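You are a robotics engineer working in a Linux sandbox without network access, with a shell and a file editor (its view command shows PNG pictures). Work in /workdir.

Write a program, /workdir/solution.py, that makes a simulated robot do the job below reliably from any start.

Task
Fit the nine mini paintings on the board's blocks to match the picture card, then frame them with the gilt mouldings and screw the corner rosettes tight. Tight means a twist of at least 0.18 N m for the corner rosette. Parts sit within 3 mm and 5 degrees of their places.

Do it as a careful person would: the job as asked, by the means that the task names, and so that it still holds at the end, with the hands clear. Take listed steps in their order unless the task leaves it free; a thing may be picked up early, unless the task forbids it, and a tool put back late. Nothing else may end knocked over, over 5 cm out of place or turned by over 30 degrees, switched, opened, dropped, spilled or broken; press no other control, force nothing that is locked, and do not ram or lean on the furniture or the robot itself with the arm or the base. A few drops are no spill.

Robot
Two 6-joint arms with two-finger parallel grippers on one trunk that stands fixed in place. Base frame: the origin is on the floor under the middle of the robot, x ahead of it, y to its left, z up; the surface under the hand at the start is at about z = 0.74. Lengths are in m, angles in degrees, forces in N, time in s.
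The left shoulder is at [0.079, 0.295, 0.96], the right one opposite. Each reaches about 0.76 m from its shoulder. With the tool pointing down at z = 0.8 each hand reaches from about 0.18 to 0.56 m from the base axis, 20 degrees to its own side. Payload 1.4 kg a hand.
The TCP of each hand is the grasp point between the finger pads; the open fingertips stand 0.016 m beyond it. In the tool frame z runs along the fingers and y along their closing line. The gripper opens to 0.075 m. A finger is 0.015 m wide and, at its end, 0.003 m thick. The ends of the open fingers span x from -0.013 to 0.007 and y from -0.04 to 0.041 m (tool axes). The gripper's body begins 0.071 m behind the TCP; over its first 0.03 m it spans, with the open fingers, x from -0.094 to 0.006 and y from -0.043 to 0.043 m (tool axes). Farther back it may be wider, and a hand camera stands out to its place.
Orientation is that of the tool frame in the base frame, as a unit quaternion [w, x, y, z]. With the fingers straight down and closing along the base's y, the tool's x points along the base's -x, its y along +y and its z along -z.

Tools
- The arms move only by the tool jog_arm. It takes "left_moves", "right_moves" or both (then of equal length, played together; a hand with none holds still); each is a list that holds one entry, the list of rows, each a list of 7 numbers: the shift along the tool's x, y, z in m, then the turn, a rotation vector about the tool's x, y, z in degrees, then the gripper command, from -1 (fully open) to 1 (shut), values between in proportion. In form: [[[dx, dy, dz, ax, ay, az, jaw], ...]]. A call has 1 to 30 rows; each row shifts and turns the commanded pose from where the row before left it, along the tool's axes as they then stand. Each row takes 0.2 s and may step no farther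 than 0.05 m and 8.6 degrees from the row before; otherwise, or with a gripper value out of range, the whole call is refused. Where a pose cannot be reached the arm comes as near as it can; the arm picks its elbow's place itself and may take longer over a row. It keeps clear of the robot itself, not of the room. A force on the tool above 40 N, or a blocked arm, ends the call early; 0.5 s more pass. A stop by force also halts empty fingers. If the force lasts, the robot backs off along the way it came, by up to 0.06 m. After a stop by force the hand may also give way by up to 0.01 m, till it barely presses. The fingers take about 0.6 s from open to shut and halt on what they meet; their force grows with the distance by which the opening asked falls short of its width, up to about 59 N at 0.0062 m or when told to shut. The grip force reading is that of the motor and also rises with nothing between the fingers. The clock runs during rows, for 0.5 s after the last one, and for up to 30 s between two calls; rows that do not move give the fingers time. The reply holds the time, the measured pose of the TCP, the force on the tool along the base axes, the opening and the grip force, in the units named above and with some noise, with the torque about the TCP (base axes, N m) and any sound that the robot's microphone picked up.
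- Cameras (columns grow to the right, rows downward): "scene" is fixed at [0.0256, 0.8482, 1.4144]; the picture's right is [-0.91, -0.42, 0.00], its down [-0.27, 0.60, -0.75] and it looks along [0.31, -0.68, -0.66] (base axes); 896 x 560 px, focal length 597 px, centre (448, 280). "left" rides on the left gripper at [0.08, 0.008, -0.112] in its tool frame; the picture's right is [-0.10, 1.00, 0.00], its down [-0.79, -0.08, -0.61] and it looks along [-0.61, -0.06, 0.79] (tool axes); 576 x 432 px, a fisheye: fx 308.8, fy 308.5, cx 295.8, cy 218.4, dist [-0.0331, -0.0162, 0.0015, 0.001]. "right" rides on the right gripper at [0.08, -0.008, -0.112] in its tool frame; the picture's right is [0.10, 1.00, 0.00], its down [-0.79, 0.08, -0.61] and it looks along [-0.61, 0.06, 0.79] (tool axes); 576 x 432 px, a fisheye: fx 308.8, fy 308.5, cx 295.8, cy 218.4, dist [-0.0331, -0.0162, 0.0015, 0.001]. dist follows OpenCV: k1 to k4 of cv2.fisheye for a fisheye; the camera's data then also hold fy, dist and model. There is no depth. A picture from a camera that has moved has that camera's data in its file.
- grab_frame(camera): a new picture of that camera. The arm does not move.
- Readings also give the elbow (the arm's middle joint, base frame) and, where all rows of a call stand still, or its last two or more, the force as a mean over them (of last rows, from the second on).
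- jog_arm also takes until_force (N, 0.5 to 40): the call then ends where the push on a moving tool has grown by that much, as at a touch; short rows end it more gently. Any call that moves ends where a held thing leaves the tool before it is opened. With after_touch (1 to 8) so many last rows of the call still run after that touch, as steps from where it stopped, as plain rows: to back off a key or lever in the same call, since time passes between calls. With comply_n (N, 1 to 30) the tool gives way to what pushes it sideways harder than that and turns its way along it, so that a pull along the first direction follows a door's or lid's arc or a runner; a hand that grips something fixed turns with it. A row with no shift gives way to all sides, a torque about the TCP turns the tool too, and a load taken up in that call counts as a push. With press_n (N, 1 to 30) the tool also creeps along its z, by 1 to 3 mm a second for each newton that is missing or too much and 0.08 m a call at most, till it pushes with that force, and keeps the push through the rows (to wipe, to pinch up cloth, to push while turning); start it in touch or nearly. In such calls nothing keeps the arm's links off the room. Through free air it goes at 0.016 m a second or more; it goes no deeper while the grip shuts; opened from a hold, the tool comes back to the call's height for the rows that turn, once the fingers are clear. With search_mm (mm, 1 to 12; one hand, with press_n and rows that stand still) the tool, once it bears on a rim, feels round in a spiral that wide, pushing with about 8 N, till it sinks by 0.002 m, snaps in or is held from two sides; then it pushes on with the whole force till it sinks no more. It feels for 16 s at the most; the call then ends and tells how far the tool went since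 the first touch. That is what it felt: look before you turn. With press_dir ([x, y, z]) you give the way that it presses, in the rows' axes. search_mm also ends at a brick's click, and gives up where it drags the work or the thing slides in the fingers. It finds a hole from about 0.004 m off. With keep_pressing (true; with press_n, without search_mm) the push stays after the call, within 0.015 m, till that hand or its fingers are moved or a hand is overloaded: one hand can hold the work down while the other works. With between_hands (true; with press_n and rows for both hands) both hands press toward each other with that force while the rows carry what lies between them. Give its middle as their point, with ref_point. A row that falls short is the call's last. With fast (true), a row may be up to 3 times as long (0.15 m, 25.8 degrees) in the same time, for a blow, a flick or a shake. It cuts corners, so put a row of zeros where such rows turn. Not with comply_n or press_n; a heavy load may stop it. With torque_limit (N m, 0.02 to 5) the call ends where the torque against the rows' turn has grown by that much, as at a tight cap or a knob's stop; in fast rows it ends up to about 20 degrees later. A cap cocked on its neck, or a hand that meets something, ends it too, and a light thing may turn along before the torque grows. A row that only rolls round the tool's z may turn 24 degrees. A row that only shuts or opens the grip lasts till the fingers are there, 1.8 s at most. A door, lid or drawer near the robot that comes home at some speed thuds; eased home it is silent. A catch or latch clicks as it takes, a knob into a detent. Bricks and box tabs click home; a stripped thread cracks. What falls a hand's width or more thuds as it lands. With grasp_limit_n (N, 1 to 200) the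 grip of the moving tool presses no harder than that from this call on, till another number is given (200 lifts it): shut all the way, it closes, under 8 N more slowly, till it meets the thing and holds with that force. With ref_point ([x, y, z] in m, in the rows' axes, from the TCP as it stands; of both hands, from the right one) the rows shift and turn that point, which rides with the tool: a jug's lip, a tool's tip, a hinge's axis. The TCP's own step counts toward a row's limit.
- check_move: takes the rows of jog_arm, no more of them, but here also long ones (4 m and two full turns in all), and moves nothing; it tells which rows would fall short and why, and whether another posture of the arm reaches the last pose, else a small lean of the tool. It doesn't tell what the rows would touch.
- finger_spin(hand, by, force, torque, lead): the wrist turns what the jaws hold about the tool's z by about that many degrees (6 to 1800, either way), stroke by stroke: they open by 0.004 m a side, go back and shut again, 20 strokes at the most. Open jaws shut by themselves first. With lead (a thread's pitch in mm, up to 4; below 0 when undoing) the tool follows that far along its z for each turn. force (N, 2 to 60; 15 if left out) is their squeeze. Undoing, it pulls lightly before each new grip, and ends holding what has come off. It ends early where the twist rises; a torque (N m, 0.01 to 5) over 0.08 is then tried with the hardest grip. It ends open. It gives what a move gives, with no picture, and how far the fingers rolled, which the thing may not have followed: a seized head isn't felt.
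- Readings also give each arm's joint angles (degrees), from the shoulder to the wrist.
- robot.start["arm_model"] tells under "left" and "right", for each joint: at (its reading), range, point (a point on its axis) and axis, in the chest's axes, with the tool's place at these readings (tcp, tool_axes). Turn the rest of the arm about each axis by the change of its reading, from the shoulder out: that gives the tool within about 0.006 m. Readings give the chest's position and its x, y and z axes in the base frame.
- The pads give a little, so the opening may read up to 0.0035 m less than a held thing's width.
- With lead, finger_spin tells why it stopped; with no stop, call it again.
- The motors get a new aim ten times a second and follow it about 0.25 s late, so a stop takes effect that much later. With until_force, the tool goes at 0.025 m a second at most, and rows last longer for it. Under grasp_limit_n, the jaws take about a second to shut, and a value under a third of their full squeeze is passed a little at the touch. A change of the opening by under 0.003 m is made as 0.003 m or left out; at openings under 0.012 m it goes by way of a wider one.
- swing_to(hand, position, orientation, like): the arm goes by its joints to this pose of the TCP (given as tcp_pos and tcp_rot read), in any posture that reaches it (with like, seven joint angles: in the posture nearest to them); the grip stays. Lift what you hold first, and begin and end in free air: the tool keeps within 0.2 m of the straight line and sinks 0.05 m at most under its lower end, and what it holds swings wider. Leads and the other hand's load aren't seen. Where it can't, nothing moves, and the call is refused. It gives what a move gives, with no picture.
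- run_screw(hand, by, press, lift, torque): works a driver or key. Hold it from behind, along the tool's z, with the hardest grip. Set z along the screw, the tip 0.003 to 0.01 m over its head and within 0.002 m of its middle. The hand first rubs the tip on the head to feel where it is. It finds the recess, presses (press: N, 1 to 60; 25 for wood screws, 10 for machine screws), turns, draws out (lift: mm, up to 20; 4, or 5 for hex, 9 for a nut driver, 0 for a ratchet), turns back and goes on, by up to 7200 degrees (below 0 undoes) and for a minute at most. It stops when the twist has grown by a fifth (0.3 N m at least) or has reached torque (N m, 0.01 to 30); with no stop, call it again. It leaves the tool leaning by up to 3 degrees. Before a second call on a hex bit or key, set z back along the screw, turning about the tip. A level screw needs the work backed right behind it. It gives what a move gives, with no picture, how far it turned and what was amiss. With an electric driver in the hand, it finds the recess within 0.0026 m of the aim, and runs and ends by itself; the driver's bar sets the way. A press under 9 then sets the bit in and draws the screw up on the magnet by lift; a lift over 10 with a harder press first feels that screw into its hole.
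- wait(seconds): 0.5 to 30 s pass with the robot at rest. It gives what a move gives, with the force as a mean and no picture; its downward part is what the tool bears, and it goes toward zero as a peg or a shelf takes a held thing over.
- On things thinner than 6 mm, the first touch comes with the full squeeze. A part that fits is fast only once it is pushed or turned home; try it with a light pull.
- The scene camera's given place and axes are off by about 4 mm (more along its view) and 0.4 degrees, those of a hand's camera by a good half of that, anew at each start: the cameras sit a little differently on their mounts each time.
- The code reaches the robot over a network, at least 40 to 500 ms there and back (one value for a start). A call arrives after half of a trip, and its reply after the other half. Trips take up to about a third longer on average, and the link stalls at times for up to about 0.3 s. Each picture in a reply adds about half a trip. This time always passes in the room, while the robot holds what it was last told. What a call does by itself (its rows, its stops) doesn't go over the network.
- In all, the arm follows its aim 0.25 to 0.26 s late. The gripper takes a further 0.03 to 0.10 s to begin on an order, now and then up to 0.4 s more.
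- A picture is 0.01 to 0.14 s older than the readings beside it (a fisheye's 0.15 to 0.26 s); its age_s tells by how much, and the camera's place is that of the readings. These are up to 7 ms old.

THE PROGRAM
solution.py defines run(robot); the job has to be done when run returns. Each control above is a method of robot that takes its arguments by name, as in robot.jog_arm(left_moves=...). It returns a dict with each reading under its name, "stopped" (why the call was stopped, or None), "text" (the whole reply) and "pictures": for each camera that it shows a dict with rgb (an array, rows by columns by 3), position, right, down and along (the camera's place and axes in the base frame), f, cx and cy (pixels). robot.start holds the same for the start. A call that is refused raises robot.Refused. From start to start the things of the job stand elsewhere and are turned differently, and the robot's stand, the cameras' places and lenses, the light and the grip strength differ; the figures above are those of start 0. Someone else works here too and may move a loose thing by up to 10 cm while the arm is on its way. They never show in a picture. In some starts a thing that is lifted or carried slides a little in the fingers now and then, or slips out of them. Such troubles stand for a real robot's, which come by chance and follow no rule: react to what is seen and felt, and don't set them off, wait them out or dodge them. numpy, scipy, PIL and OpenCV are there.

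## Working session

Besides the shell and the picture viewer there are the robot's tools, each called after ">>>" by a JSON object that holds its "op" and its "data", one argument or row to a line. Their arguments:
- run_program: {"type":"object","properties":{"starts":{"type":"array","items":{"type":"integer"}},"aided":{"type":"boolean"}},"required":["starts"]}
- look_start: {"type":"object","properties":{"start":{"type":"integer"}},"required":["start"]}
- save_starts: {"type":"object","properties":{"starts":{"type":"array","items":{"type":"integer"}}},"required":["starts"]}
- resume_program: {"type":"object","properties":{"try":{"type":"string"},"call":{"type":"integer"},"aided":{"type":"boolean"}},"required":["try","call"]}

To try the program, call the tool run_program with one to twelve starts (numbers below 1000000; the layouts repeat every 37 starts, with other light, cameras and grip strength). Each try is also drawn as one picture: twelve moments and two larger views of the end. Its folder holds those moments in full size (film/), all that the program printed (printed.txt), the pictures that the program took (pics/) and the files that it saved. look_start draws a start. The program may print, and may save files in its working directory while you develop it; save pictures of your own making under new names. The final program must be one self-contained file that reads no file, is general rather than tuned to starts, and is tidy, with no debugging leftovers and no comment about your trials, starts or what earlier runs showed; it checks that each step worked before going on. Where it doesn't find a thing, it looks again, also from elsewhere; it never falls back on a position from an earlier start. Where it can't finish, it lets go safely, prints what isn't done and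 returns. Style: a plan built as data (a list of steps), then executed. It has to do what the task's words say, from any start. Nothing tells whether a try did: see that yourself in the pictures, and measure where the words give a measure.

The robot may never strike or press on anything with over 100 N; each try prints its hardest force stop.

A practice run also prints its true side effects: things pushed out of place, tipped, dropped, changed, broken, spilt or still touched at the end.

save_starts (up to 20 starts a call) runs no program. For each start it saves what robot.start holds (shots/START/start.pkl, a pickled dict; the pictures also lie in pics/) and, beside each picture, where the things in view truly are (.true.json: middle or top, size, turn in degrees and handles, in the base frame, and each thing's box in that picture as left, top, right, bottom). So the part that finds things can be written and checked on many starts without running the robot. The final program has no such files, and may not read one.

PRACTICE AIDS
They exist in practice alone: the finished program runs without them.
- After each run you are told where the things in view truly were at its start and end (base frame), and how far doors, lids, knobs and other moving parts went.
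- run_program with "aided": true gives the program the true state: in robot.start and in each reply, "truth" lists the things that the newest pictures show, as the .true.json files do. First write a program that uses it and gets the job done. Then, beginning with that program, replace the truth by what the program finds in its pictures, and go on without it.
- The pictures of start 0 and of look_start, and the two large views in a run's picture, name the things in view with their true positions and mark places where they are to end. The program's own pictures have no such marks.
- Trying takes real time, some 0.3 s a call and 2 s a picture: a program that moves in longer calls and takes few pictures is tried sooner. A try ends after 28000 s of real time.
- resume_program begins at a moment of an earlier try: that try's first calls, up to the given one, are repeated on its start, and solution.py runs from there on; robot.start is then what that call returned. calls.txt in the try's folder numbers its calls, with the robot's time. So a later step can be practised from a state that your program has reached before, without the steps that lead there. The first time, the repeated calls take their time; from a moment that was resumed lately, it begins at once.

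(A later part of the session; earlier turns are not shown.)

View /workdir/tmp/a.png

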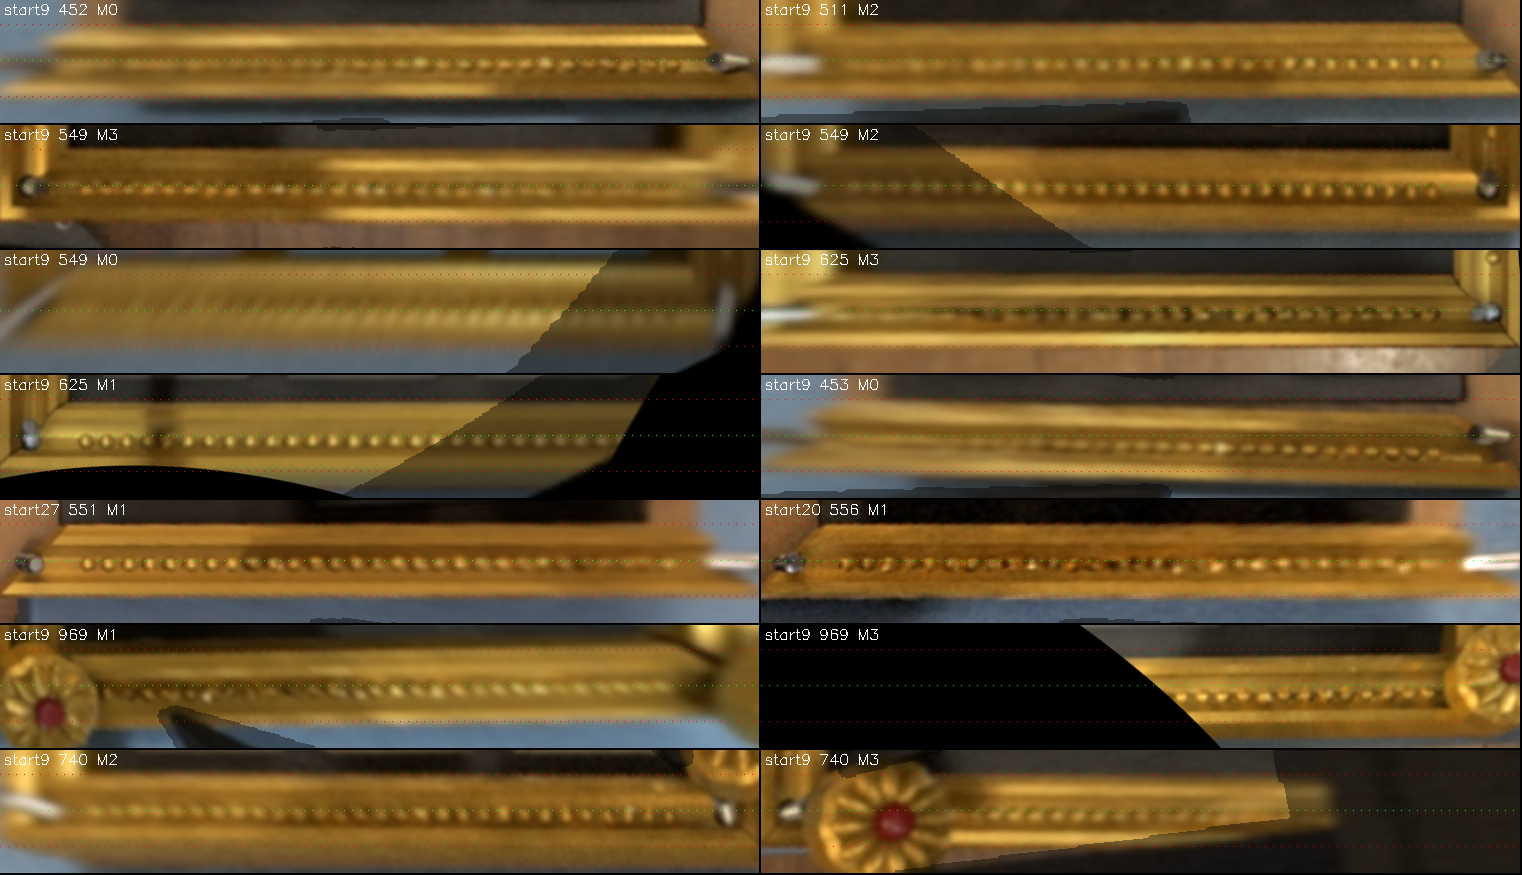

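```bash
cd /workdir && wc -l src/*.py && cat src/a_geometry.py src/b_arm.py
```

```text
  109 src/a_geometry.py
  194 src/b_arm.py
  142 src/c_shapes.py
  248 src/d_vision.py
   64 src/e_calibration.py
  264 src/f_scene.py
  137 src/g_room.py
  406 src/h_job.py
   64 src/i_plan.py
 1628 total
"""Fits nine mini paintings on a board as a picture card shows them, frames them with four
mouldings and screws four rosettes tight.

The hand cameras find all things by their known shapes, and views of the board calibrate the arms.
The job is a list of steps (see make_plan); each step looks again, acts and checks its result.
Lengths are in metres and angles in radians; a pose is a 4 x 4 matrix.
"""
from contextlib import suppress
from dataclasses import dataclass, replace
from functools import cached_property, partial
from itertools import groupby, product

import cv2
import numpy as np
from numpy.linalg import inv, norm
from scipy.optimize import least_squares
from scipy.spatial.transform import Rotation

MM = 0.001
DEG = np.pi / 180
QUARTER = np.pi / 2
X, Y, Z = range(3)
TABLE = 0.74


class Setback(Exception):
    """Something did not go as planned; the step may be tried again."""


# ---------------------------------------------------------------------------------------- poses

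def shift(x=0.0, y=0.0, z=0.0):
    offset = np.stack(np.broadcast_arrays(x, y, z), -1)
    pose = np.tile(np.eye(4), offset.shape[:-1] + (1, 1))
    pose[..., :3, 3] = offset
    return pose


def turn(axis, angle):
    pose = np.tile(np.eye(4), np.shape(angle) + (1, 1))
    i, j = (axis + 1) % 3, (axis + 2) % 3
    pose[..., i, i] = pose[..., j, j] = np.cos(angle)
    pose[..., j, i] = np.sin(angle)
    pose[..., i, j] = -np.sin(angle)
    return pose


def upright(x, y, z, yaw):
    return shift(x, y, z) @ turn(Z, yaw)


def stance(x, y, z, heading, tilt):
    """A hand's pose: its heading, and its tilt back toward its camera, in degrees."""
    return upright(x, y, z, np.multiply(heading, DEG)) @ turn(Y, np.multiply(tilt, -DEG))


def motion(step):
    """The pose that a shift and a rotation vector (six numbers) stand for."""
    pose = shift(*step[:3])
    pose[:3, :3] = Rotation.from_rotvec(step[3:]).as_matrix()
    return pose


def step_of(pose):
    """The inverse of motion."""
    return np.concatenate([pose[..., :3, 3], Rotation.from_matrix(pose[..., :3, :3]).as_rotvec()], -1)


def place_of(pose):
    return pose[..., :3, 3]


def yaw_of(pose):
    return np.arctan2(pose[..., 1, 0], pose[..., 0, 0])


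def lean_of(pose):
    return np.arccos(np.clip(pose[..., 2, 2], -1, 1))


def levelled(pose):
    return upright(*place_of(pose), yaw_of(pose))


def miss(pose, place):
    """How far a pose is from a place: sideways and upward, and by which angle."""
    step = step_of(inv(place) @ pose)
    return norm(step[:2]), step[2], norm(step[3:])


def apply(pose, points):
    return np.asarray(points) @ np.swapaxes(pose[..., :3, :3], -1, -2) + (
        place_of(pose) if pose.ndim == 2 else place_of(pose)[..., None, :])


def wrap(angle, period=2 * np.pi):
    return (angle + period / 2) % period - period / 2


def unit(vectors):
    return vectors / (norm(vectors, axis=-1, keepdims=True) + 1e-12)


def rigid(axes, place):
    """The pose with the given place whose axes come nearest to the given columns."""
    left, _, right = np.linalg.svd(axes)
    pose = shift(*place)
    pose[:3, :3] = left @ right
    return pose
# ----------------------------------------------------------------------------------------- arms
# A hand's frame lies between the ends of the fingers: z runs up the fingers, y along their
# closing line and x away from the hand's camera.

SHOULDER_OUT, UPPER_ARM, FOREARM_OUT, FOREARM, WRIST = 0.02, 0.264, -0.06, 0.245, 0.074
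KINK = np.arctan2(-FOREARM_OUT, FOREARM)
WRIST_TO_TCP = shift(0.044, 0, 0.1664)
TCP_TO_HAND = shift(0.0025, 0, 0.016) @ turn(Y, np.pi)
JOINT_LOW = np.array([-100, -85, 20, -84, -84, -114]) * DEG
JOINT_HIGH = np.array([100, 114, 168, 84, 84, 114]) * DEG
BACKLASH = np.array([0.145, 0.058, 0.056, 0.02, 0.07, 0.048]) * DEG
FRICTION_LAG = np.array([0.08, 0.64, 0.32, 0.12, 0.2, 0.17]) * DEG + BACKLASH
STEADY_ELBOW = 35 * DEG
FULLY_OPEN = 0.075
# How far off a calibration may be: six joints, the base's place and lean, the camera's mount.
CALIBRATION_SPREAD = np.array([3 * DEG] * 6 + [6 * MM] * 3 + [0.5 * DEG] * 2 + [1.5 * MM] * 3 + [0.3 * DEG] * 3)


def camera_pose(picture):
    return rigid(np.array([picture[axis] for axis in ("right", "down", "along")]).T, picture["position"])


class Arm:
    """One arm: its calibrated kinematics, and moves that make up for the friction of its joints."""

    def __init__(self, robot, name):
        self.robot, self.name = robot, name
        self.side = 1 if name == "left" else -1
        self.base = shift(0.06, 0.3 * self.side, 0.96)
        self.calibration, self.frame = np.zeros(len(CALIBRATION_SPREAD)), np.eye(4)
        self.joints, self.sag = np.zeros(6), np.zeros(6)
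        self.read(robot.start)
        self.aim = self.motors
        self.given_mount = inv(self.tcp_at(self.motors) @ TCP_TO_HAND) @ camera_pose(robot.start["pictures"][name])
        self.opening = FULLY_OPEN
        self.fingertips = self.held = self.load = None

    def tcp_at(self, joints):
        """Where the motors put the TCP at these joint angles."""
        q = np.moveaxis(joints, -1, 0)
        return (self.base @ turn(Z, q[0]) @ shift(SHOULDER_OUT) @ turn(Y, q[1]) @ shift(z=UPPER_ARM)
                @ turn(Y, q[2]) @ shift(FOREARM_OUT, 0, FOREARM) @ turn(Y, q[3]) @ shift(z=WRIST)
                @ turn(X, q[4]) @ turn(Z, q[5]) @ WRIST_TO_TCP)

    def base_error(self):
        return self.frame @ self.base @ motion(np.append(self.calibration[6:11], 0)) @ inv(self.base)

    def hand_at(self, joints):
        """Where the hand truly is at these joint readings."""
        return self.base_error() @ self.tcp_at(joints + self.calibration[:6]) @ TCP_TO_HAND

    def mount(self):
        return shift(*self.calibration[11:14]) @ self.given_mount @ motion(np.r_[0, 0, 0, self.calibration[14:]])

    def solve(self, hand, limit=JOINT_LOW[2] - KINK):
        """Joint readings for hand poses, and how much reach is to spare (below 0: it falls short)."""
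        wrist = inv(self.base_error() @ self.base) @ hand @ inv(WRIST_TO_TCP @ TCP_TO_HAND)
        x, y, z = np.moveaxis(place_of(wrist), -1, 0)
        swing = np.arctan2(y, x)
        axes = turn(Z, -swing) @ wrist
        pitch = np.arctan2(axes[..., 0, 2], axes[..., 2, 2]) % (2 * np.pi)
        sway = -np.arcsin(np.clip(axes[..., 1, 2], -1, 1))
        roll = np.arctan2(axes[..., 1, 0], axes[..., 1, 1])
        out = np.hypot(x, y) - SHOULDER_OUT - WRIST * np.sin(pitch)
        up = z - WRIST * np.cos(pitch)
        lower = np.hypot(FOREARM_OUT, FOREARM)
        longest = UPPER_ARM ** 2 + lower ** 2 + 2 * UPPER_ARM * lower * np.cos(limit)
        spare = np.sqrt(np.maximum(longest - up ** 2, 0)) - out
        out = out + np.minimum(spare, 0)
        bend = np.arccos(np.clip((out ** 2 + up ** 2 - UPPER_ARM ** 2 - lower ** 2) / (2 * UPPER_ARM * lower), -1, 1))
        shoulder = np.arctan2(out, up) - np.arctan2(lower * np.sin(bend), UPPER_ARM + lower * np.cos(bend))
        joints = np.stack([swing, shoulder, bend + KINK, pitch - shoulder - bend - KINK, sway, roll], -1)
        return joints - self.calibration[:6], spare

    def reaches(self, hand, margin=0.0):
        """Whether the hand can take these poses, with some length and angle to spare."""
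        joints, spare = self.solve(hand)
        room = np.minimum(joints - JOINT_LOW, JOINT_HIGH - joints)[..., [0, 1, 3, 4, 5]].min(-1)
        return (spare >= margin) & (room >= margin * 5) & (joints[..., 2] <= JOINT_HIGH[2])

    def meets_body(self, hands, points):
        """Whether these points of the hand come too near the robot's platform or the arm's own column."""
        nominal = self.tcp_at(self.solve(hands)[0]) @ TCP_TO_HAND
        x, y, z = np.moveaxis(np.concatenate([apply(nominal, points), apply(hands, points) + (0.01, 0, 0.01)], -2), -1, 0)
        return ((x < 0.176) & (abs(y) < 0.46) & (z < 0.875) | (np.hypot(x - 0.06, abs(y) - 0.3) < 0.085)).any(-1)

    def read(self, reply):
        """Takes in a reply; the TCP's reading refines the coarser joint readings."""
        self.posture = list(reply[self.name + "_joint angles"])
        angles, sign = np.array(self.posture) * DEG, -self.side
        joints = np.array([sign * angles[0], angles[1], angles[3], angles[4],
                           sign * (angles[5] - QUARTER), sign * angles[6]])
        w, *xyz = reply[self.name + "_tcp_rot"]
        tcp = rigid(Rotation.from_quat([*xyz, w]).as_matrix(), reply[self.name + "_tcp_pos"])
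        errors = step_of(inv(tcp) @ self.tcp_at(joints + np.vstack([np.zeros(6), np.eye(6) * 1e-5])))
        errors /= [0.1 * MM] * 3 + [0.06 * DEG] * 3
        slopes = np.vstack([(errors[1:] - errors[0]).T / 1e-5, np.eye(6) / (0.04 * DEG)])
        self.set_motors(joints - np.linalg.lstsq(slopes, np.append(errors[0], np.zeros(6)), rcond=None)[0])
        self.gap = reply[self.name + "_gripper_width"]
        self.force = np.array(reply[self.name + "_wrist_force"])
        self.torque = np.array(reply[self.name + "_ft_torque"])

    def read_camera(self, picture):
        """Takes in the camera's place that comes with a picture: it is newer than the last reply."""
        hand = self.base_error() @ camera_pose(picture) @ inv(self.given_mount)
        self.set_motors(self.solve(hand, limit=0)[0] + self.calibration[:6])

    def set_motors(self, angles):
        """The joints trail their motors by the play in their gears."""
        self.motors, self.joints = angles, np.clip(self.joints, angles - BACKLASH, angles + BACKLASH)

    @property
    def hand(self):
        return self.hand_at(self.joints)

    def pause(self, seconds):
        self.read(self.robot.wait(seconds=seconds))

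    def send(self, aims, **options):
        """Plays joint aims as rows of jog_arm. Returns why it stopped early, or None."""
        jaw = float(np.clip(1 - 2 * self.opening / FULLY_OPEN, -1, 1))
        for first in range(0, len(aims), 30):
            chunk = np.vstack([self.aim, aims[first:first + 30]])
            tcps = self.tcp_at(chunk)
            steps = step_of(inv(tcps[:-1]) @ tcps[1:]) / ([1] * 3 + [DEG] * 3)
            fast = norm(steps[:, :3], axis=1).max() > 0.049 or norm(steps[:, 3:], axis=1).max() > 8.5
            reply = self.robot.jog_arm(**{self.name + "_moves": [[[*row, jaw] for row in steps.tolist()]]},
                                       **options, **({"fast": True} if fast else {}))
            self.read(reply)
            stopped = reply["stopped"] or next((key for key in reply if "out of reach" in key), None)
            self.aim = chunk[-1]
            if stopped:
                self.pause(0.5)
                self.aim = self.motors
                return stopped
        return None

    def follow(self, path, rest=1, free=True, **options):
        """Follows joint angles; each aim leads its joint by the lag that friction and weight cause.
        In free air, the lag that remains corrects the guess of what the weight does."""
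        path = np.vstack([self.joints, path])
        way = np.clip((self.aim - self.joints - self.sag) / FRICTION_LAG, -1, 1)
        aims = []
        for before, joints in zip(path, path[1:]):
            way = np.clip(way + (joints - before) / (0.05 * DEG), -1, 1)
            aims.append(np.clip(joints + self.sag + way * FRICTION_LAG, JOINT_LOW - 3 * DEG, JOINT_HIGH + 3 * DEG))
            if free:
                self.joints = np.clip(self.joints, joints - 0.5 * DEG, joints + 0.5 * DEG)
        stopped = self.send(np.array(aims + aims[-1:] * rest), **options)
        if stopped:
            raise Setback(stopped)
        if free and self.joints[2] > STEADY_ELBOW:
            lag = self.aim - self.joints
            moved = (self.joints - path[0]) * way > 0.05 * DEG
            sag = np.where(moved, (self.sag + lag - way * FRICTION_LAG) / 2, self.sag)
            self.sag = np.clip(np.clip(sag, lag - 1.3 * FRICTION_LAG, lag + 1.3 * FRICTION_LAG), -2 * DEG, 2 * DEG)

    def route(self, waypoints, stride=0.045, start=None):
        """Joint angles along straight lines through hand poses; the roll keeps within its range."""
        path = [self.joints if start is None else self.solve(start)[0]]
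        for goal in waypoints:
            joints = np.array([path[-1], self.solve(goal)[0]])
            ends = self.hand_at(joints)
            angles = Rotation.from_matrix(ends[:, :3, :3]).as_euler("ZYX")
            angles[:, 0] = joints[:, 0] - joints[:, 5] + wrap(angles[:, 0] - joints[:, 0] + joints[:, 5])
            count = 1 + int(max(norm(np.diff(place_of(ends), axis=0)) / stride, norm(np.diff(angles, axis=0)) / (15 * DEG)))
            yaw, pitch, roll = np.linspace(*angles, count + 1)[1:].T
            poses = upright(*np.linspace(*place_of(ends), count + 1)[1:].T, yaw) @ turn(Y, pitch) @ turn(X, roll)
            path.extend(np.clip(self.solve(poses)[0], JOINT_LOW - DEG, JOINT_HIGH + DEG))
        return np.array(path[1:])

    def go(self, *waypoints, stride=0.045, **options):
        self.follow(self.route(waypoints, stride), **options)

    def settle(self, goal, within=0.4 * MM, tries=4):
        """Corrects small errors until the fingertips are at the goal."""
        for _ in range(tries):
            error = step_of(inv(goal) @ self.hand)
            if norm(error[:3]) < within and norm(error[3:]) < within * 20:
                break
            self.go(goal)

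    def grip(self, opening, **options):
        self.opening = opening
        self.send(np.array([self.aim] * 2), **options)

    def reset_aim(self):
        """Sets the aim outright: a stop or a tool of the robot moves it by an unknown amount."""
        aim = self.joints + self.sag
        tcp = self.tcp_at(aim)
        *xyz, w = Rotation.from_matrix(tcp[:3, :3]).as_quat().tolist()
        with suppress(self.robot.Refused):
            self.read(self.robot.swing_to(hand=self.name, position=place_of(tcp).tolist(), orientation=[w, *xyz], like=self.posture))
            self.aim = aim
```

```bash
cd /workdir && cat src/c_shapes.py src/d_vision.py
```

```text
# --------------------------------------------------------------------------------------- shapes
# Each thing's frame lies under its middle, with z up. A shape is a list of upright prisms.

BLUE, WOOD, DARK, BLOCK = (105, 135, 165), (175, 120, 70), (62, 52, 45), (225, 165, 100)
GOLD, RED, WHITE, GREY = (165, 120, 42), (150, 30, 35), (225, 215, 195), (130, 135, 140)
BOARD_HALF, BOARD_TOP, MAT_HALF, MAT_TOP = 0.127, 0.012, 0.1025, 0.0159
BLOCK_HALF, BLOCK_TOP, BLOCK_PITCH = 0.0144, 0.0228, 0.066
STUD_OUT, STUD_TOP = 0.1147, 0.0335
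TILE_HALF, TILE_PITCH = 0.027, 0.071
CELLS = list(product((1, 0, -1), repeat=2))


@dataclass
class Prism:
    """An outline (counter-clockwise) between two heights, in a colour on a ground. Without a ground the
    colour is a picture, and the edges may show as any step of colour. A dark side shows its upper
    edge as well as its lower one. Top, ground and darkness may be given side by side."""
    outline: np.ndarray
    bottom: float
    top: object
    colour: object
    ground: object
    spacing: float = 4 * MM
    dark_sides: object = False

    @cached_property
    def rim(self):
        """Points along the outline, the outward direction at each, and the number of its side."""
        points, outward, sides = [], [], []
        for side, (start, end) in enumerate(zip(self.outline, np.roll(self.outline, -1, 0))):
            count = max(1, round(norm(end - start) / self.spacing))
            inset = (count > 4) * np.linspace(0.3, -0.3, count)
            points.extend(start + (end - start) * ((np.arange(count) + 0.5 + inset) / count)[:, None])
            outward.extend([unit(end - start) @ [[0, -1, 0], [1, 0, 0]]] * count)
            sides.extend([side] * count)
        return np.array(points), np.array(outward), np.array(sides)

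    @cached_property
    def hull(self):
        points = np.vstack([self.outline, self.rim[0][::3]])
        return np.vstack([np.c_[points, np.full(len(points), z)] for z in (self.bottom, np.max(self.top))])

    def covers(self, points, margin=0.0):
        """Whether these points (x, y) lie within the outline, widened by a margin."""
        outward = unit(np.roll(self.outline, -1, 0) - self.outline) @ [[0, -1], [1, 0]]
        return (points @ outward.T < (self.outline * outward).sum(1) + margin).all(-1)

    def moved(self, pose):
        return replace(self, outline=self.outline @ pose[:2, :2].T + pose[:2, 3],
                       bottom=self.bottom + pose[2, 3], top=np.add(self.top, pose[2, 3]))


def box(half_x, half_y=None, x=0.0, y=0.0):
    return np.array([(1, 1), (-1, 1), (-1, -1), (1, -1)]) * (half_x, half_y or half_x) + (x, y)


def disc(radius, sides):
    angles = np.arange(sides) * 2 * np.pi / sides
    return np.c_[np.cos(angles), np.sin(angles)] * radius


def painting_shape(art):
    return [Prism(box(0.0251), 0, 0.012, art, None, 2 * MM, True)]


BOARD = [Prism(box(BOARD_HALF), 0.003, BOARD_TOP, WOOD, BLUE, 7 * MM),
         Prism(box(MAT_HALF), 0.0128, MAT_TOP, DARK, WOOD, 6 * MM),
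         *(Prism(box(BLOCK_HALF, None, i * BLOCK_PITCH, j * BLOCK_PITCH), BLOCK_TOP, BLOCK_TOP, BLOCK, DARK)
           for i, j in CELLS)]
STUDS = [Prism(box(0.007, None, x, y), BOARD_TOP, STUD_TOP, GREY, WOOD) for x, y in box(STUD_OUT)]
MOULDING_SHAPE = [Prism(np.array([(126.5, 11.9), (-126.5, 11.9), (-102.7, -11.9), (102.7, -11.9)]) * MM,
                        0, (0.013, 0.0125, 0.012, 0.0125), GOLD, BLUE, 3 * MM, (False, True, False, True))]
LAID_MOULDING = [replace(MOULDING_SHAPE[0], ground=(BLUE, GOLD, DARK, GOLD))]
ROSETTE_SHAPE = [Prism(disc(0.016, 48), 0, 0.0093, GOLD, BLUE), Prism(disc(0.0049, 16), 0.0116, 0.012, RED, GOLD)]
CARD = [Prism(box(0.1365), 0, 0, GOLD, WHITE, 10 * MM), Prism(box(0.1106), 0, 0, DARK, GOLD, 8 * MM),
        *(Prism(box(TILE_HALF, None, i * TILE_PITCH, j * TILE_PITCH), 0, 0, GREY, DARK, 8 * MM) for i, j in CELLS)]
CARD_SHEET = np.c_[box(0.215, 0.154, 0.06), np.zeros(4)]
CARD_STAND = turn(X, 60 * DEG) @ shift(0, 0.153)
FINGERTIP = np.array([(0, 38.0), (7, 35.7), (12, 42.7), (0, 40.5)]) * MM
FINGERTIPS = [Prism(outline, 0, 0, (45, 42, 40), GREY, 0.7 * MM) for outline in (FINGERTIP, FINGERTIP[::-1] * (1, -1))]
FINGERTIP_PLANE = shift(-0.0035) @ turn(Y, -QUARTER)


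@dataclass(eq=False)
class Kind:
    """A kind of part: its width between the fingers, how far above its foot the fingertips hold it,
    the hand's greatest tilt when fitting it, how the hand may stand to it (degrees) and where along it,
    and its turns that look different."""
    name: str
    width: float
    depth: float
    most_tilt: float
    headings: tuple
    offsets: tuple = (0,)
    yaws: tuple = (0,)

    @cached_property
    def grips(self):
        """The heading, offset and tilt of each grasp."""
        return np.array(list(product(self.headings, self.offsets, TILTS))).T

    @cached_property
    def grasps(self):
        """The hand's pose on the part in each grasp."""
        heading, offset, tilt = self.grips
        return turn(Z, heading * DEG) @ stance(offset, 0, self.depth + PINCH, 0, tilt) @ shift(z=-PINCH)


TILTS = (-25, -15, 0, 10, 20, 30, 40, 47)
PINCH = 3 * MM
PAINTING = Kind("painting", 0.05, 3 * MM, 20, (0, 90, 180, 270), yaws=tuple(range(0, 360, 15)))
MOULDING = Kind("moulding", 0.024, 7 * MM, 30, (0, 180), (-0.055, 0, 0.055), tuple(range(0, 180, 4)))
ROSETTE = Kind("rosette", 0.032, 2.5 * MM, 10, (0,))
MIDDLE_BLOCK = replace(PAINTING, name="board", width=2 * BLOCK_HALF, depth=MAT_TOP + 2 * MM)
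MIDDLE_PAINTING = replace(PAINTING, name="board", depth=MAT_TOP + 4 * MM)

# Where the parts belong, in the board's frame; the top of the card's picture points away from the robot.
PAINTING_PLACES = [upright(row * BLOCK_PITCH, column * BLOCK_PITCH, MAT_TOP, -QUARTER) for row, column in CELLS]
MOULDING_PLACES = [turn(Z, quarters * QUARTER) @ shift(0, STUD_OUT, BOARD_TOP) for quarters in (3, 0, 2, 1)]
ROSETTE_PLACES = [shift(x, y, STUD_TOP) for x, y in box(STUD_OUT)]


def finger_points(gap, side):
    """Points whose hull hides as much of a hand camera's picture as one finger does."""
    return np.array([(-0.0035, 0, 0), (0.0035, 0, 0), (-0.0035, 0.003, 0), (0.0035, 0.003, 0), (-0.003, 0.02, 0.055),
                     (0.004, 0, 0.072), (0.004, 0.033, 0.071), (0.06, 0, 0.072), (0.06, 0.025, 0.072)]
                    ) * (1, side, 1) + (0, side * gap / 2, 0)


def palm_points(gap):
    half = max(0.045, gap / 2 + 0.022)
    return np.array(list(product((0.004, 0.096), (-half, half), (0.072, 0.125))))


def hand_cloud(gap):
    """Points all over the fingers, the gripper's body and the camera, in the hand's frame."""
    tip = np.array([(-3.5, 0, 0), (3.5, 0, 0), (-3.5, 3, 0), (3.5, 3, 0)]) * MM
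    root = np.array([(4, 0, 72), (60, 0, 72), (-3, 28, 72), (75, 25, 72)]) * MM
    finger = np.vstack([tip + (root - tip) * share for share in (0, 0.07, 0.15, 0.25, 0.4, 0.6, 0.8, 1)]) + (0, gap / 2, 0)
    body = list(product((0.004, 0.05, 0.096), (-0.06, 0, 0.06), (0.072, 0.1, 0.125)))
    camera = np.vstack([np.eye(3), -np.eye(3)]) * 0.016 + (-0.0775, 0, 0.128)
    return np.vstack([finger, finger * (1, -1, 1), body, camera, [(-0.03, 0, 0.125), (0.13, 0, 0.2)]])
# --------------------------------------------------------------------------------------- vision

OPPONENT = np.array([(0.2, 0.2, 0.2), (0.7, 0, -0.7), (-0.6, 1.2, -0.6)], np.float32).T


@dataclass
class Fit:
    """A pose found in a picture, its covariance, and the number and share of edges that bear it out."""
    pose: np.ndarray
    covariance: np.ndarray
    count: int
    support: float


class View:
    """One picture of a hand camera, with the arm's state at that moment."""

    def __init__(self, arm, picture):
        self.arm, self.joints, self.lens = arm, arm.joints.copy(), picture
        self.rgb = cv2.GaussianBlur(picture["rgb"].astype(np.float32), (0, 0), 0.6)
        rows, columns = np.indices(self.rgb.shape[:2])
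        self.clear = (np.hypot((columns - picture["cx"]) / picture["f"], (rows - picture["cy"]) / picture["fy"]) < 0.93
                      ).astype(np.uint8)
        for points in (finger_points(arm.gap, 1), finger_points(arm.gap, -1), palm_points(arm.gap)):
            self.clear = self.without([apply(self.hand, points)])

    @property
    def hand(self):
        return self.arm.hand_at(self.joints)

    @property
    def camera(self):
        return self.hand @ self.arm.mount()

    def pixels(self, points):
        x, y, z = np.moveaxis(apply(inv(self.camera), points), -1, 0)
        off_axis = np.hypot(x, y) + 1e-12
        angle = np.minimum(np.arctan2(off_axis, z), 1.4)
        scale = angle * np.polyval([*self.lens["dist"][::-1], 1], angle ** 2) / off_axis
        return np.stack([self.lens["f"] * x * scale + self.lens["cx"], self.lens["fy"] * y * scale + self.lens["cy"]], -1)

    def without(self, bodies):
        """The mask of usable pixels, less those that the hulls of these sets of points cover."""
        clear = self.clear.copy()
        for points in bodies:
            corners = points[cv2.convexHull(self.pixels(points).astype(np.float32), returnPoints=False)[:, 0]]
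            border = np.linspace(corners, np.roll(corners, -1, 0), 8, axis=1).reshape(-1, 3)
            border = np.round(self.pixels(border)).astype(np.int32)
            cv2.polylines(cv2.fillPoly(clear, [border], 0), [border], True, 0, 5)
        return clear

    def shows(self, points, hands=None):
        """Whether these points are in plain sight, or would be with the hand in other poses."""
        pixels = self.pixels(points if hands is None else apply(self.hand @ inv(hands), points))
        return sample(self.clear, pixels.reshape(-1, len(points), 2)).reshape(pixels.shape[:-1]) > 0

    def steepness(self, pose):
        """The sine of the angle at which the camera looks down on a place."""
        return unit(place_of(self.camera) - place_of(pose))[2]

    def flatten(self, plane, half, grain, clear=None):
        """The picture as it falls on a plane (columns along its x, rows along its y), and where it is usable."""
        steps = [np.arange(-round(h / grain), round(h / grain) + 1) * grain for h in np.broadcast_to(half, 2)]
        x, y = np.meshgrid(*steps)
        pixels = self.pixels(apply(plane, np.stack([x, y, 0 * x], -1)))
        return sample(self.rgb, pixels), sample(self.clear if clear is None else clear, pixels).astype(np.float32)


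def sample(image, pixels):
    return cv2.remap(image, pixels.astype(np.float32), None, cv2.INTER_LINEAR)


def contrasts(rgb, usable, width):
    """Local colour contrast: it hardly depends on exposure, colour cast or shade."""
    def mean(sigma):
        return cv2.GaussianBlur(logs, (0, 0), sigma) / (cv2.GaussianBlur(usable, (0, 0), sigma)[..., None] + 1e-4)
    logs = np.log(rgb + 8) @ OPPONENT * usable[..., None]
    contrast = 5 * (mean(0.6) - mean(width))
    return contrast / np.sqrt(1 + (contrast ** 2).sum(-1, keepdims=True)) * usable[..., None]


class Pattern:
    """What a thing looks like from above, for finding it roughly anywhere on a plane."""

    def __init__(self, shape, grain, width):
        self.outline, self.grain, self.width = shape[0].outline, grain, width
        self.reach = int(norm(shape[0].outline, axis=1).max() / grain + 2 * width)
        size = 8 * self.reach + 1
        rgb, self.footprint = np.full((size, size, 3), shape[0].ground or BLUE, np.float32), np.zeros((size, size), np.float32)
        for prism in shape:
            corners = np.round(prism.outline / grain * 4).astype(np.int32) + 4 * self.reach
            cv2.fillPoly(self.footprint, [corners], 1)
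            if prism.ground:
                cv2.fillPoly(rgb, [corners], prism.colour)
            else:
                warp = cv2.getAffineTransform(np.float32(box(0.5, None, 0.5, 0.5)[:3] * (len(prism.colour) - 1)), np.float32(corners[:3]))
                cv2.warpAffine(prism.colour, warp, (size, size), rgb, borderMode=cv2.BORDER_TRANSPARENT)
        rgb = cv2.GaussianBlur(rgb, (0, 0), 1.5)[::4, ::4]
        self.footprint = cv2.dilate(self.footprint[::4, ::4], np.ones((2 * int(width) + 1,) * 2))
        self.contrasts = contrasts(rgb, np.ones_like(self.footprint), width) * self.footprint[..., None]

    def turned(self, yaw):
        warp = cv2.getRotationMatrix2D((self.reach, self.reach), -yaw / DEG, 1)
        return [cv2.warpAffine(layer, warp, self.footprint.shape) for layer in (self.contrasts, self.footprint)]


def search(view, patterns, plane, half, yaws, most=1, clear=None):
    """The best matches of each pattern on a plane: (score up to 1, pattern's index, pose on the plane)."""
    grain, reach = patterns[0].grain, patterns[0].reach
    seen = contrasts(*view.flatten(plane, np.add(half, reach * grain), grain, clear), patterns[0].width)
    scores = np.zeros((len(patterns), len(yaws), seen.shape[0] - 2 * reach, seen.shape[1] - 2 * reach), np.float32)
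    for k, yaw in enumerate(yaws):
        turned = [pattern.turned(yaw) for pattern in patterns]
        energy = cv2.matchTemplate((seen ** 2).sum(-1), turned[0][1], cv2.TM_CCORR)
        for index, (wanted, _) in enumerate(turned):
            scores[index, k] = 2 * cv2.matchTemplate(seen, wanted, cv2.TM_CCORR) / (energy + (wanted ** 2).sum())
    matches = []
    for index, score in enumerate(scores):
        best = score.max(0)
        for _ in range(most):
            row, column = np.unravel_index(best.argmax(), best.shape)
            x, y = (np.array([column, row]) - np.array(best.shape[::-1]) // 2) * grain
            pose = upright(x, y, 0, yaws[score[:, row, column].argmax()])
            matches.append((float(best[row, column]), index, plane @ pose))
            taken = 1.8 * patterns[index].outline @ pose[:2, :2].T / grain + (column, row)
            cv2.fillPoly(best, [np.round(taken).astype(np.int32)], -1)
    return sorted(matches, key=lambda match: -match[0])


def visible_edges(shape, eye):
    """Edge points that an eye sees, their outward directions and the colour steps across them (0: any)."""
    edges = []
    for index, prism in enumerate(shape):
        points, outward, sides = prism.rim
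        tops, dark = (np.broadcast_to(value, len(prism.outline))[sides] for value in (prism.top, prism.dark_sides))
        facing = ((eye[:2] - points) * outward[:, :2]).sum(1) > 0
        steps, shown = 0 * outward, sides >= 0
        if prism.ground:
            change = np.log(np.broadcast_to(np.add(prism.ground, 8), (len(prism.outline), 3))[sides] / np.add(prism.colour, 8))
            steps, shown = change - 0.7 * change.mean(1, keepdims=True), change.any(1)
            steps /= (steps * change).sum(1, keepdims=True) + 1e-9
        for heights, chosen in ((np.where(facing, prism.bottom, tops), shown), (tops, shown & facing & dark)):
            edges.append(np.c_[points, heights, outward, steps, [index] * len(points)][chosen])
    edges = np.vstack(edges)
    for index, prism in enumerate(shape):
        below = np.flatnonzero((edges[:, 2] < np.min(prism.top) - 0.5 * MM) & (edges[:, 9] != index) & np.less(prism.bottom, prism.top).all())
        points = edges[below, :3]
        through = points + (eye - points) * ((np.min(prism.top) - points[:, 2:]) / (eye[2] - points[:, 2:]))
        edges = np.delete(edges, below[prism.covers(np.linspace(points, through, 4)[1:, :, :2], 1.5 * MM).any(0)], 0)
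    return np.split(edges[:, :9], 3, axis=1)


class Probes:
    """The picture along short lines across the edges of a shape at a supposed pose."""

    def __init__(self, view, shape, pose, clear, length):
        points, outward, steps = visible_edges(shape, apply(inv(pose), place_of(view.camera)))
        pixels = view.pixels(apply(pose, points))
        along, out = (view.pixels(apply(pose, points + 1e-4 * way)) - pixels for way in (np.cross((0, 0, 1), outward), outward))
        across = unit(along[:, ::-1] * (1, -1))
        across *= np.sign((across * out).sum(1))[:, None]
        self.tolerance = np.hypot(1, 0.5 * MM * (across * out).sum(1) / 1e-4)
        self.offsets = np.arange(-length, length + 0.25, 0.5)
        lines = pixels[:, None] + across[:, None] * np.arange(-length - 2, length + 2.25, 0.5)[:, None]
        colours, usable = sample(view.rgb, lines) + 8, sample(clear, lines)
        usable = usable[:, 2:-6] * usable[:, 6:-2]
        self.slopes = np.stack([((view.pixels(apply(pose @ motion(1e-6 * way), points)) - pixels) * across).sum(1) / 1e-6
                                for way in np.eye(6)], 1)
        change = np.log(colours[:, 8:] / colours[:, :-8])
        signed = steps.any(1)[:, None]
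        strength = np.where(signed, 2 * (change * steps[:, None]).sum(-1), 5 * norm(change @ OPPONENT, axis=-1) - 0.2)
        self.strength = np.tanh(np.maximum(strength, 0)) * usable
        self.rise = colours[:, 6:-2] - colours[:, 2:-6]
        self.weights = np.where(signed[..., None], steps[:, None], change @ OPPONENT @ OPPONENT.T) / (colours[:, 8:] + colours[:, :-8])
        self.usable = usable[:, len(self.offsets) // 2] > 0

    def score(self, steps):
        """How well the edges would agree with the picture after each of these small motions."""
        index = np.clip(np.round(2 * (steps @ self.slopes.T - self.offsets[0])), 0, len(self.offsets) - 1).astype(int)
        return self.strength[np.arange(len(self.slopes)), index].sum(1)

    def nearest(self, window):
        """The offset of the edge nearest to each line's middle, in pixels, and its strength."""
        lines = np.arange(len(self.slopes))
        peak = (self.strength * np.exp(-(self.offsets / window) ** 2 / 2)).argmax(1)
        rise = np.maximum((self.rise * self.weights[lines, peak][:, None]).sum(-1), 0) ** 2
        offset = self.offsets[peak]
        for _ in range(4):
            near = rise * np.exp(-((self.offsets - offset[:, None]) / 1.5) ** 2 / 2) + 1e-12
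            offset = near @ self.offsets / near.sum(1)
        return offset, self.strength[lines, peak] * self.usable


def fit(view, shape, guess, spread, clear=None):
    """Fits the edges of a lying shape to a picture. Spread says how far off the guess may be:
    sideways, in height (which moves a thing along the line of sight), in lean and in yaw."""
    basis = np.diag(np.array(spread)[[0, 0, 1, 2, 2, 3]])
    sight = unit(apply(inv(guess), place_of(view.camera)))
    basis[:3, 2] = sight / max(sight[2], 0.5) * spread[1]
    return fit_within(view, shape, guess, basis, view.clear if clear is None else clear)


def fit_held(view, shape, load, slide, swing):
    """Fits a shape that the fingers hold: it may have slid along their faces and swung about their closing line."""
    pitch = np.arctan2(load[0, 2], load[2, 2])
    heading = np.round(yaw_of(turn(Y, -pitch) @ load) / QUARTER) * QUARTER
    load = shift(load[0, 3], 0, load[2, 3]) @ turn(Y, pitch) @ turn(Z, heading)
    pinch = inv(load) @ shift(z=PINCH)
    axes = pinch[:3, :3]
    basis = np.block([[axes, np.cross(place_of(pinch), axes.T).T], [0 * axes, axes]])
    return fit_within(view, shape, view.hand @ load, basis * (slide, 0.4 * MM, 0.6 * slide, 0.4 * DEG, swing, 0.4 * DEG), view.clear)


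def fit_within(view, shape, guess, basis, clear):
    """Fits a shape's edges to a picture; the basis holds the likely errors of the guess as its columns."""
    prior = inv(basis @ basis.T)
    probes, step = Probes(view, shape, guess, clear, 20), np.zeros(6)
    if probes.usable.sum() < 8:
        return Fit(guess, inv(prior), 0, 0.0)
    draws = np.vstack([np.random.default_rng(0).normal(size=(400, 6)), np.kron(np.linspace(-2, 2, 16)[:, None], np.eye(6))])
    for scale in (1, 1, 0.6, 0.4, 0.25, 0.15):
        steps = np.vstack([step, step + scale * draws @ basis.T])
        step = steps[(probes.score(steps) - 0.01 * probes.usable.sum() * ((steps @ prior) * steps).sum(1)).argmax()]
        draws = np.roll(draws, 1, axis=1)
    pose = guess @ motion(step)
    for window in (4, 3, 2, 1.5, 1.5, 1.5):
        probes = Probes(view, shape, pose, clear, 8)
        offset, strength = probes.nearest(window)
        drift, step = step_of(inv(guess) @ pose), np.zeros(6)
        for _ in range(3):
            weights = strength ** 2 / (1 + ((offset - probes.slopes @ step) / (0.4 * window)) ** 2) ** 2
            covariance = inv(probes.slopes.T * weights @ probes.slopes + prior)
            step = covariance @ (probes.slopes.T * weights @ offset - prior @ drift)
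        pose = pose @ motion(step)
    count = int(((abs(offset - probes.slopes @ step) < probes.tolerance) & (strength > 0.4)).sum())
    return Fit(pose, covariance, count, count / max(probes.usable.sum(), 1))


def likeness(view, pose, arts):
    """How like each artwork (rows) a painting's face is, turned by each number of quarters (columns)."""
    def features(rgb):
        logs = cv2.GaussianBlur(np.log(rgb[3:-3, 3:-3] + 8) @ OPPONENT, (0, 0), 1.2)[seen]
        return unit((logs - logs.mean(0)).ravel())
    face, usable = view.flatten(pose @ shift(z=0.012), 0.025, 0.05 / (len(arts[0]) - 1))
    seen = usable[3:-3, 3:-3] > 0
    if seen.mean() < 0.6:
        return np.zeros((len(arts), 4))
    return np.array([[features(np.rot90(art, -quarters)) for quarters in range(4)] for art in arts]) @ features(face)
```

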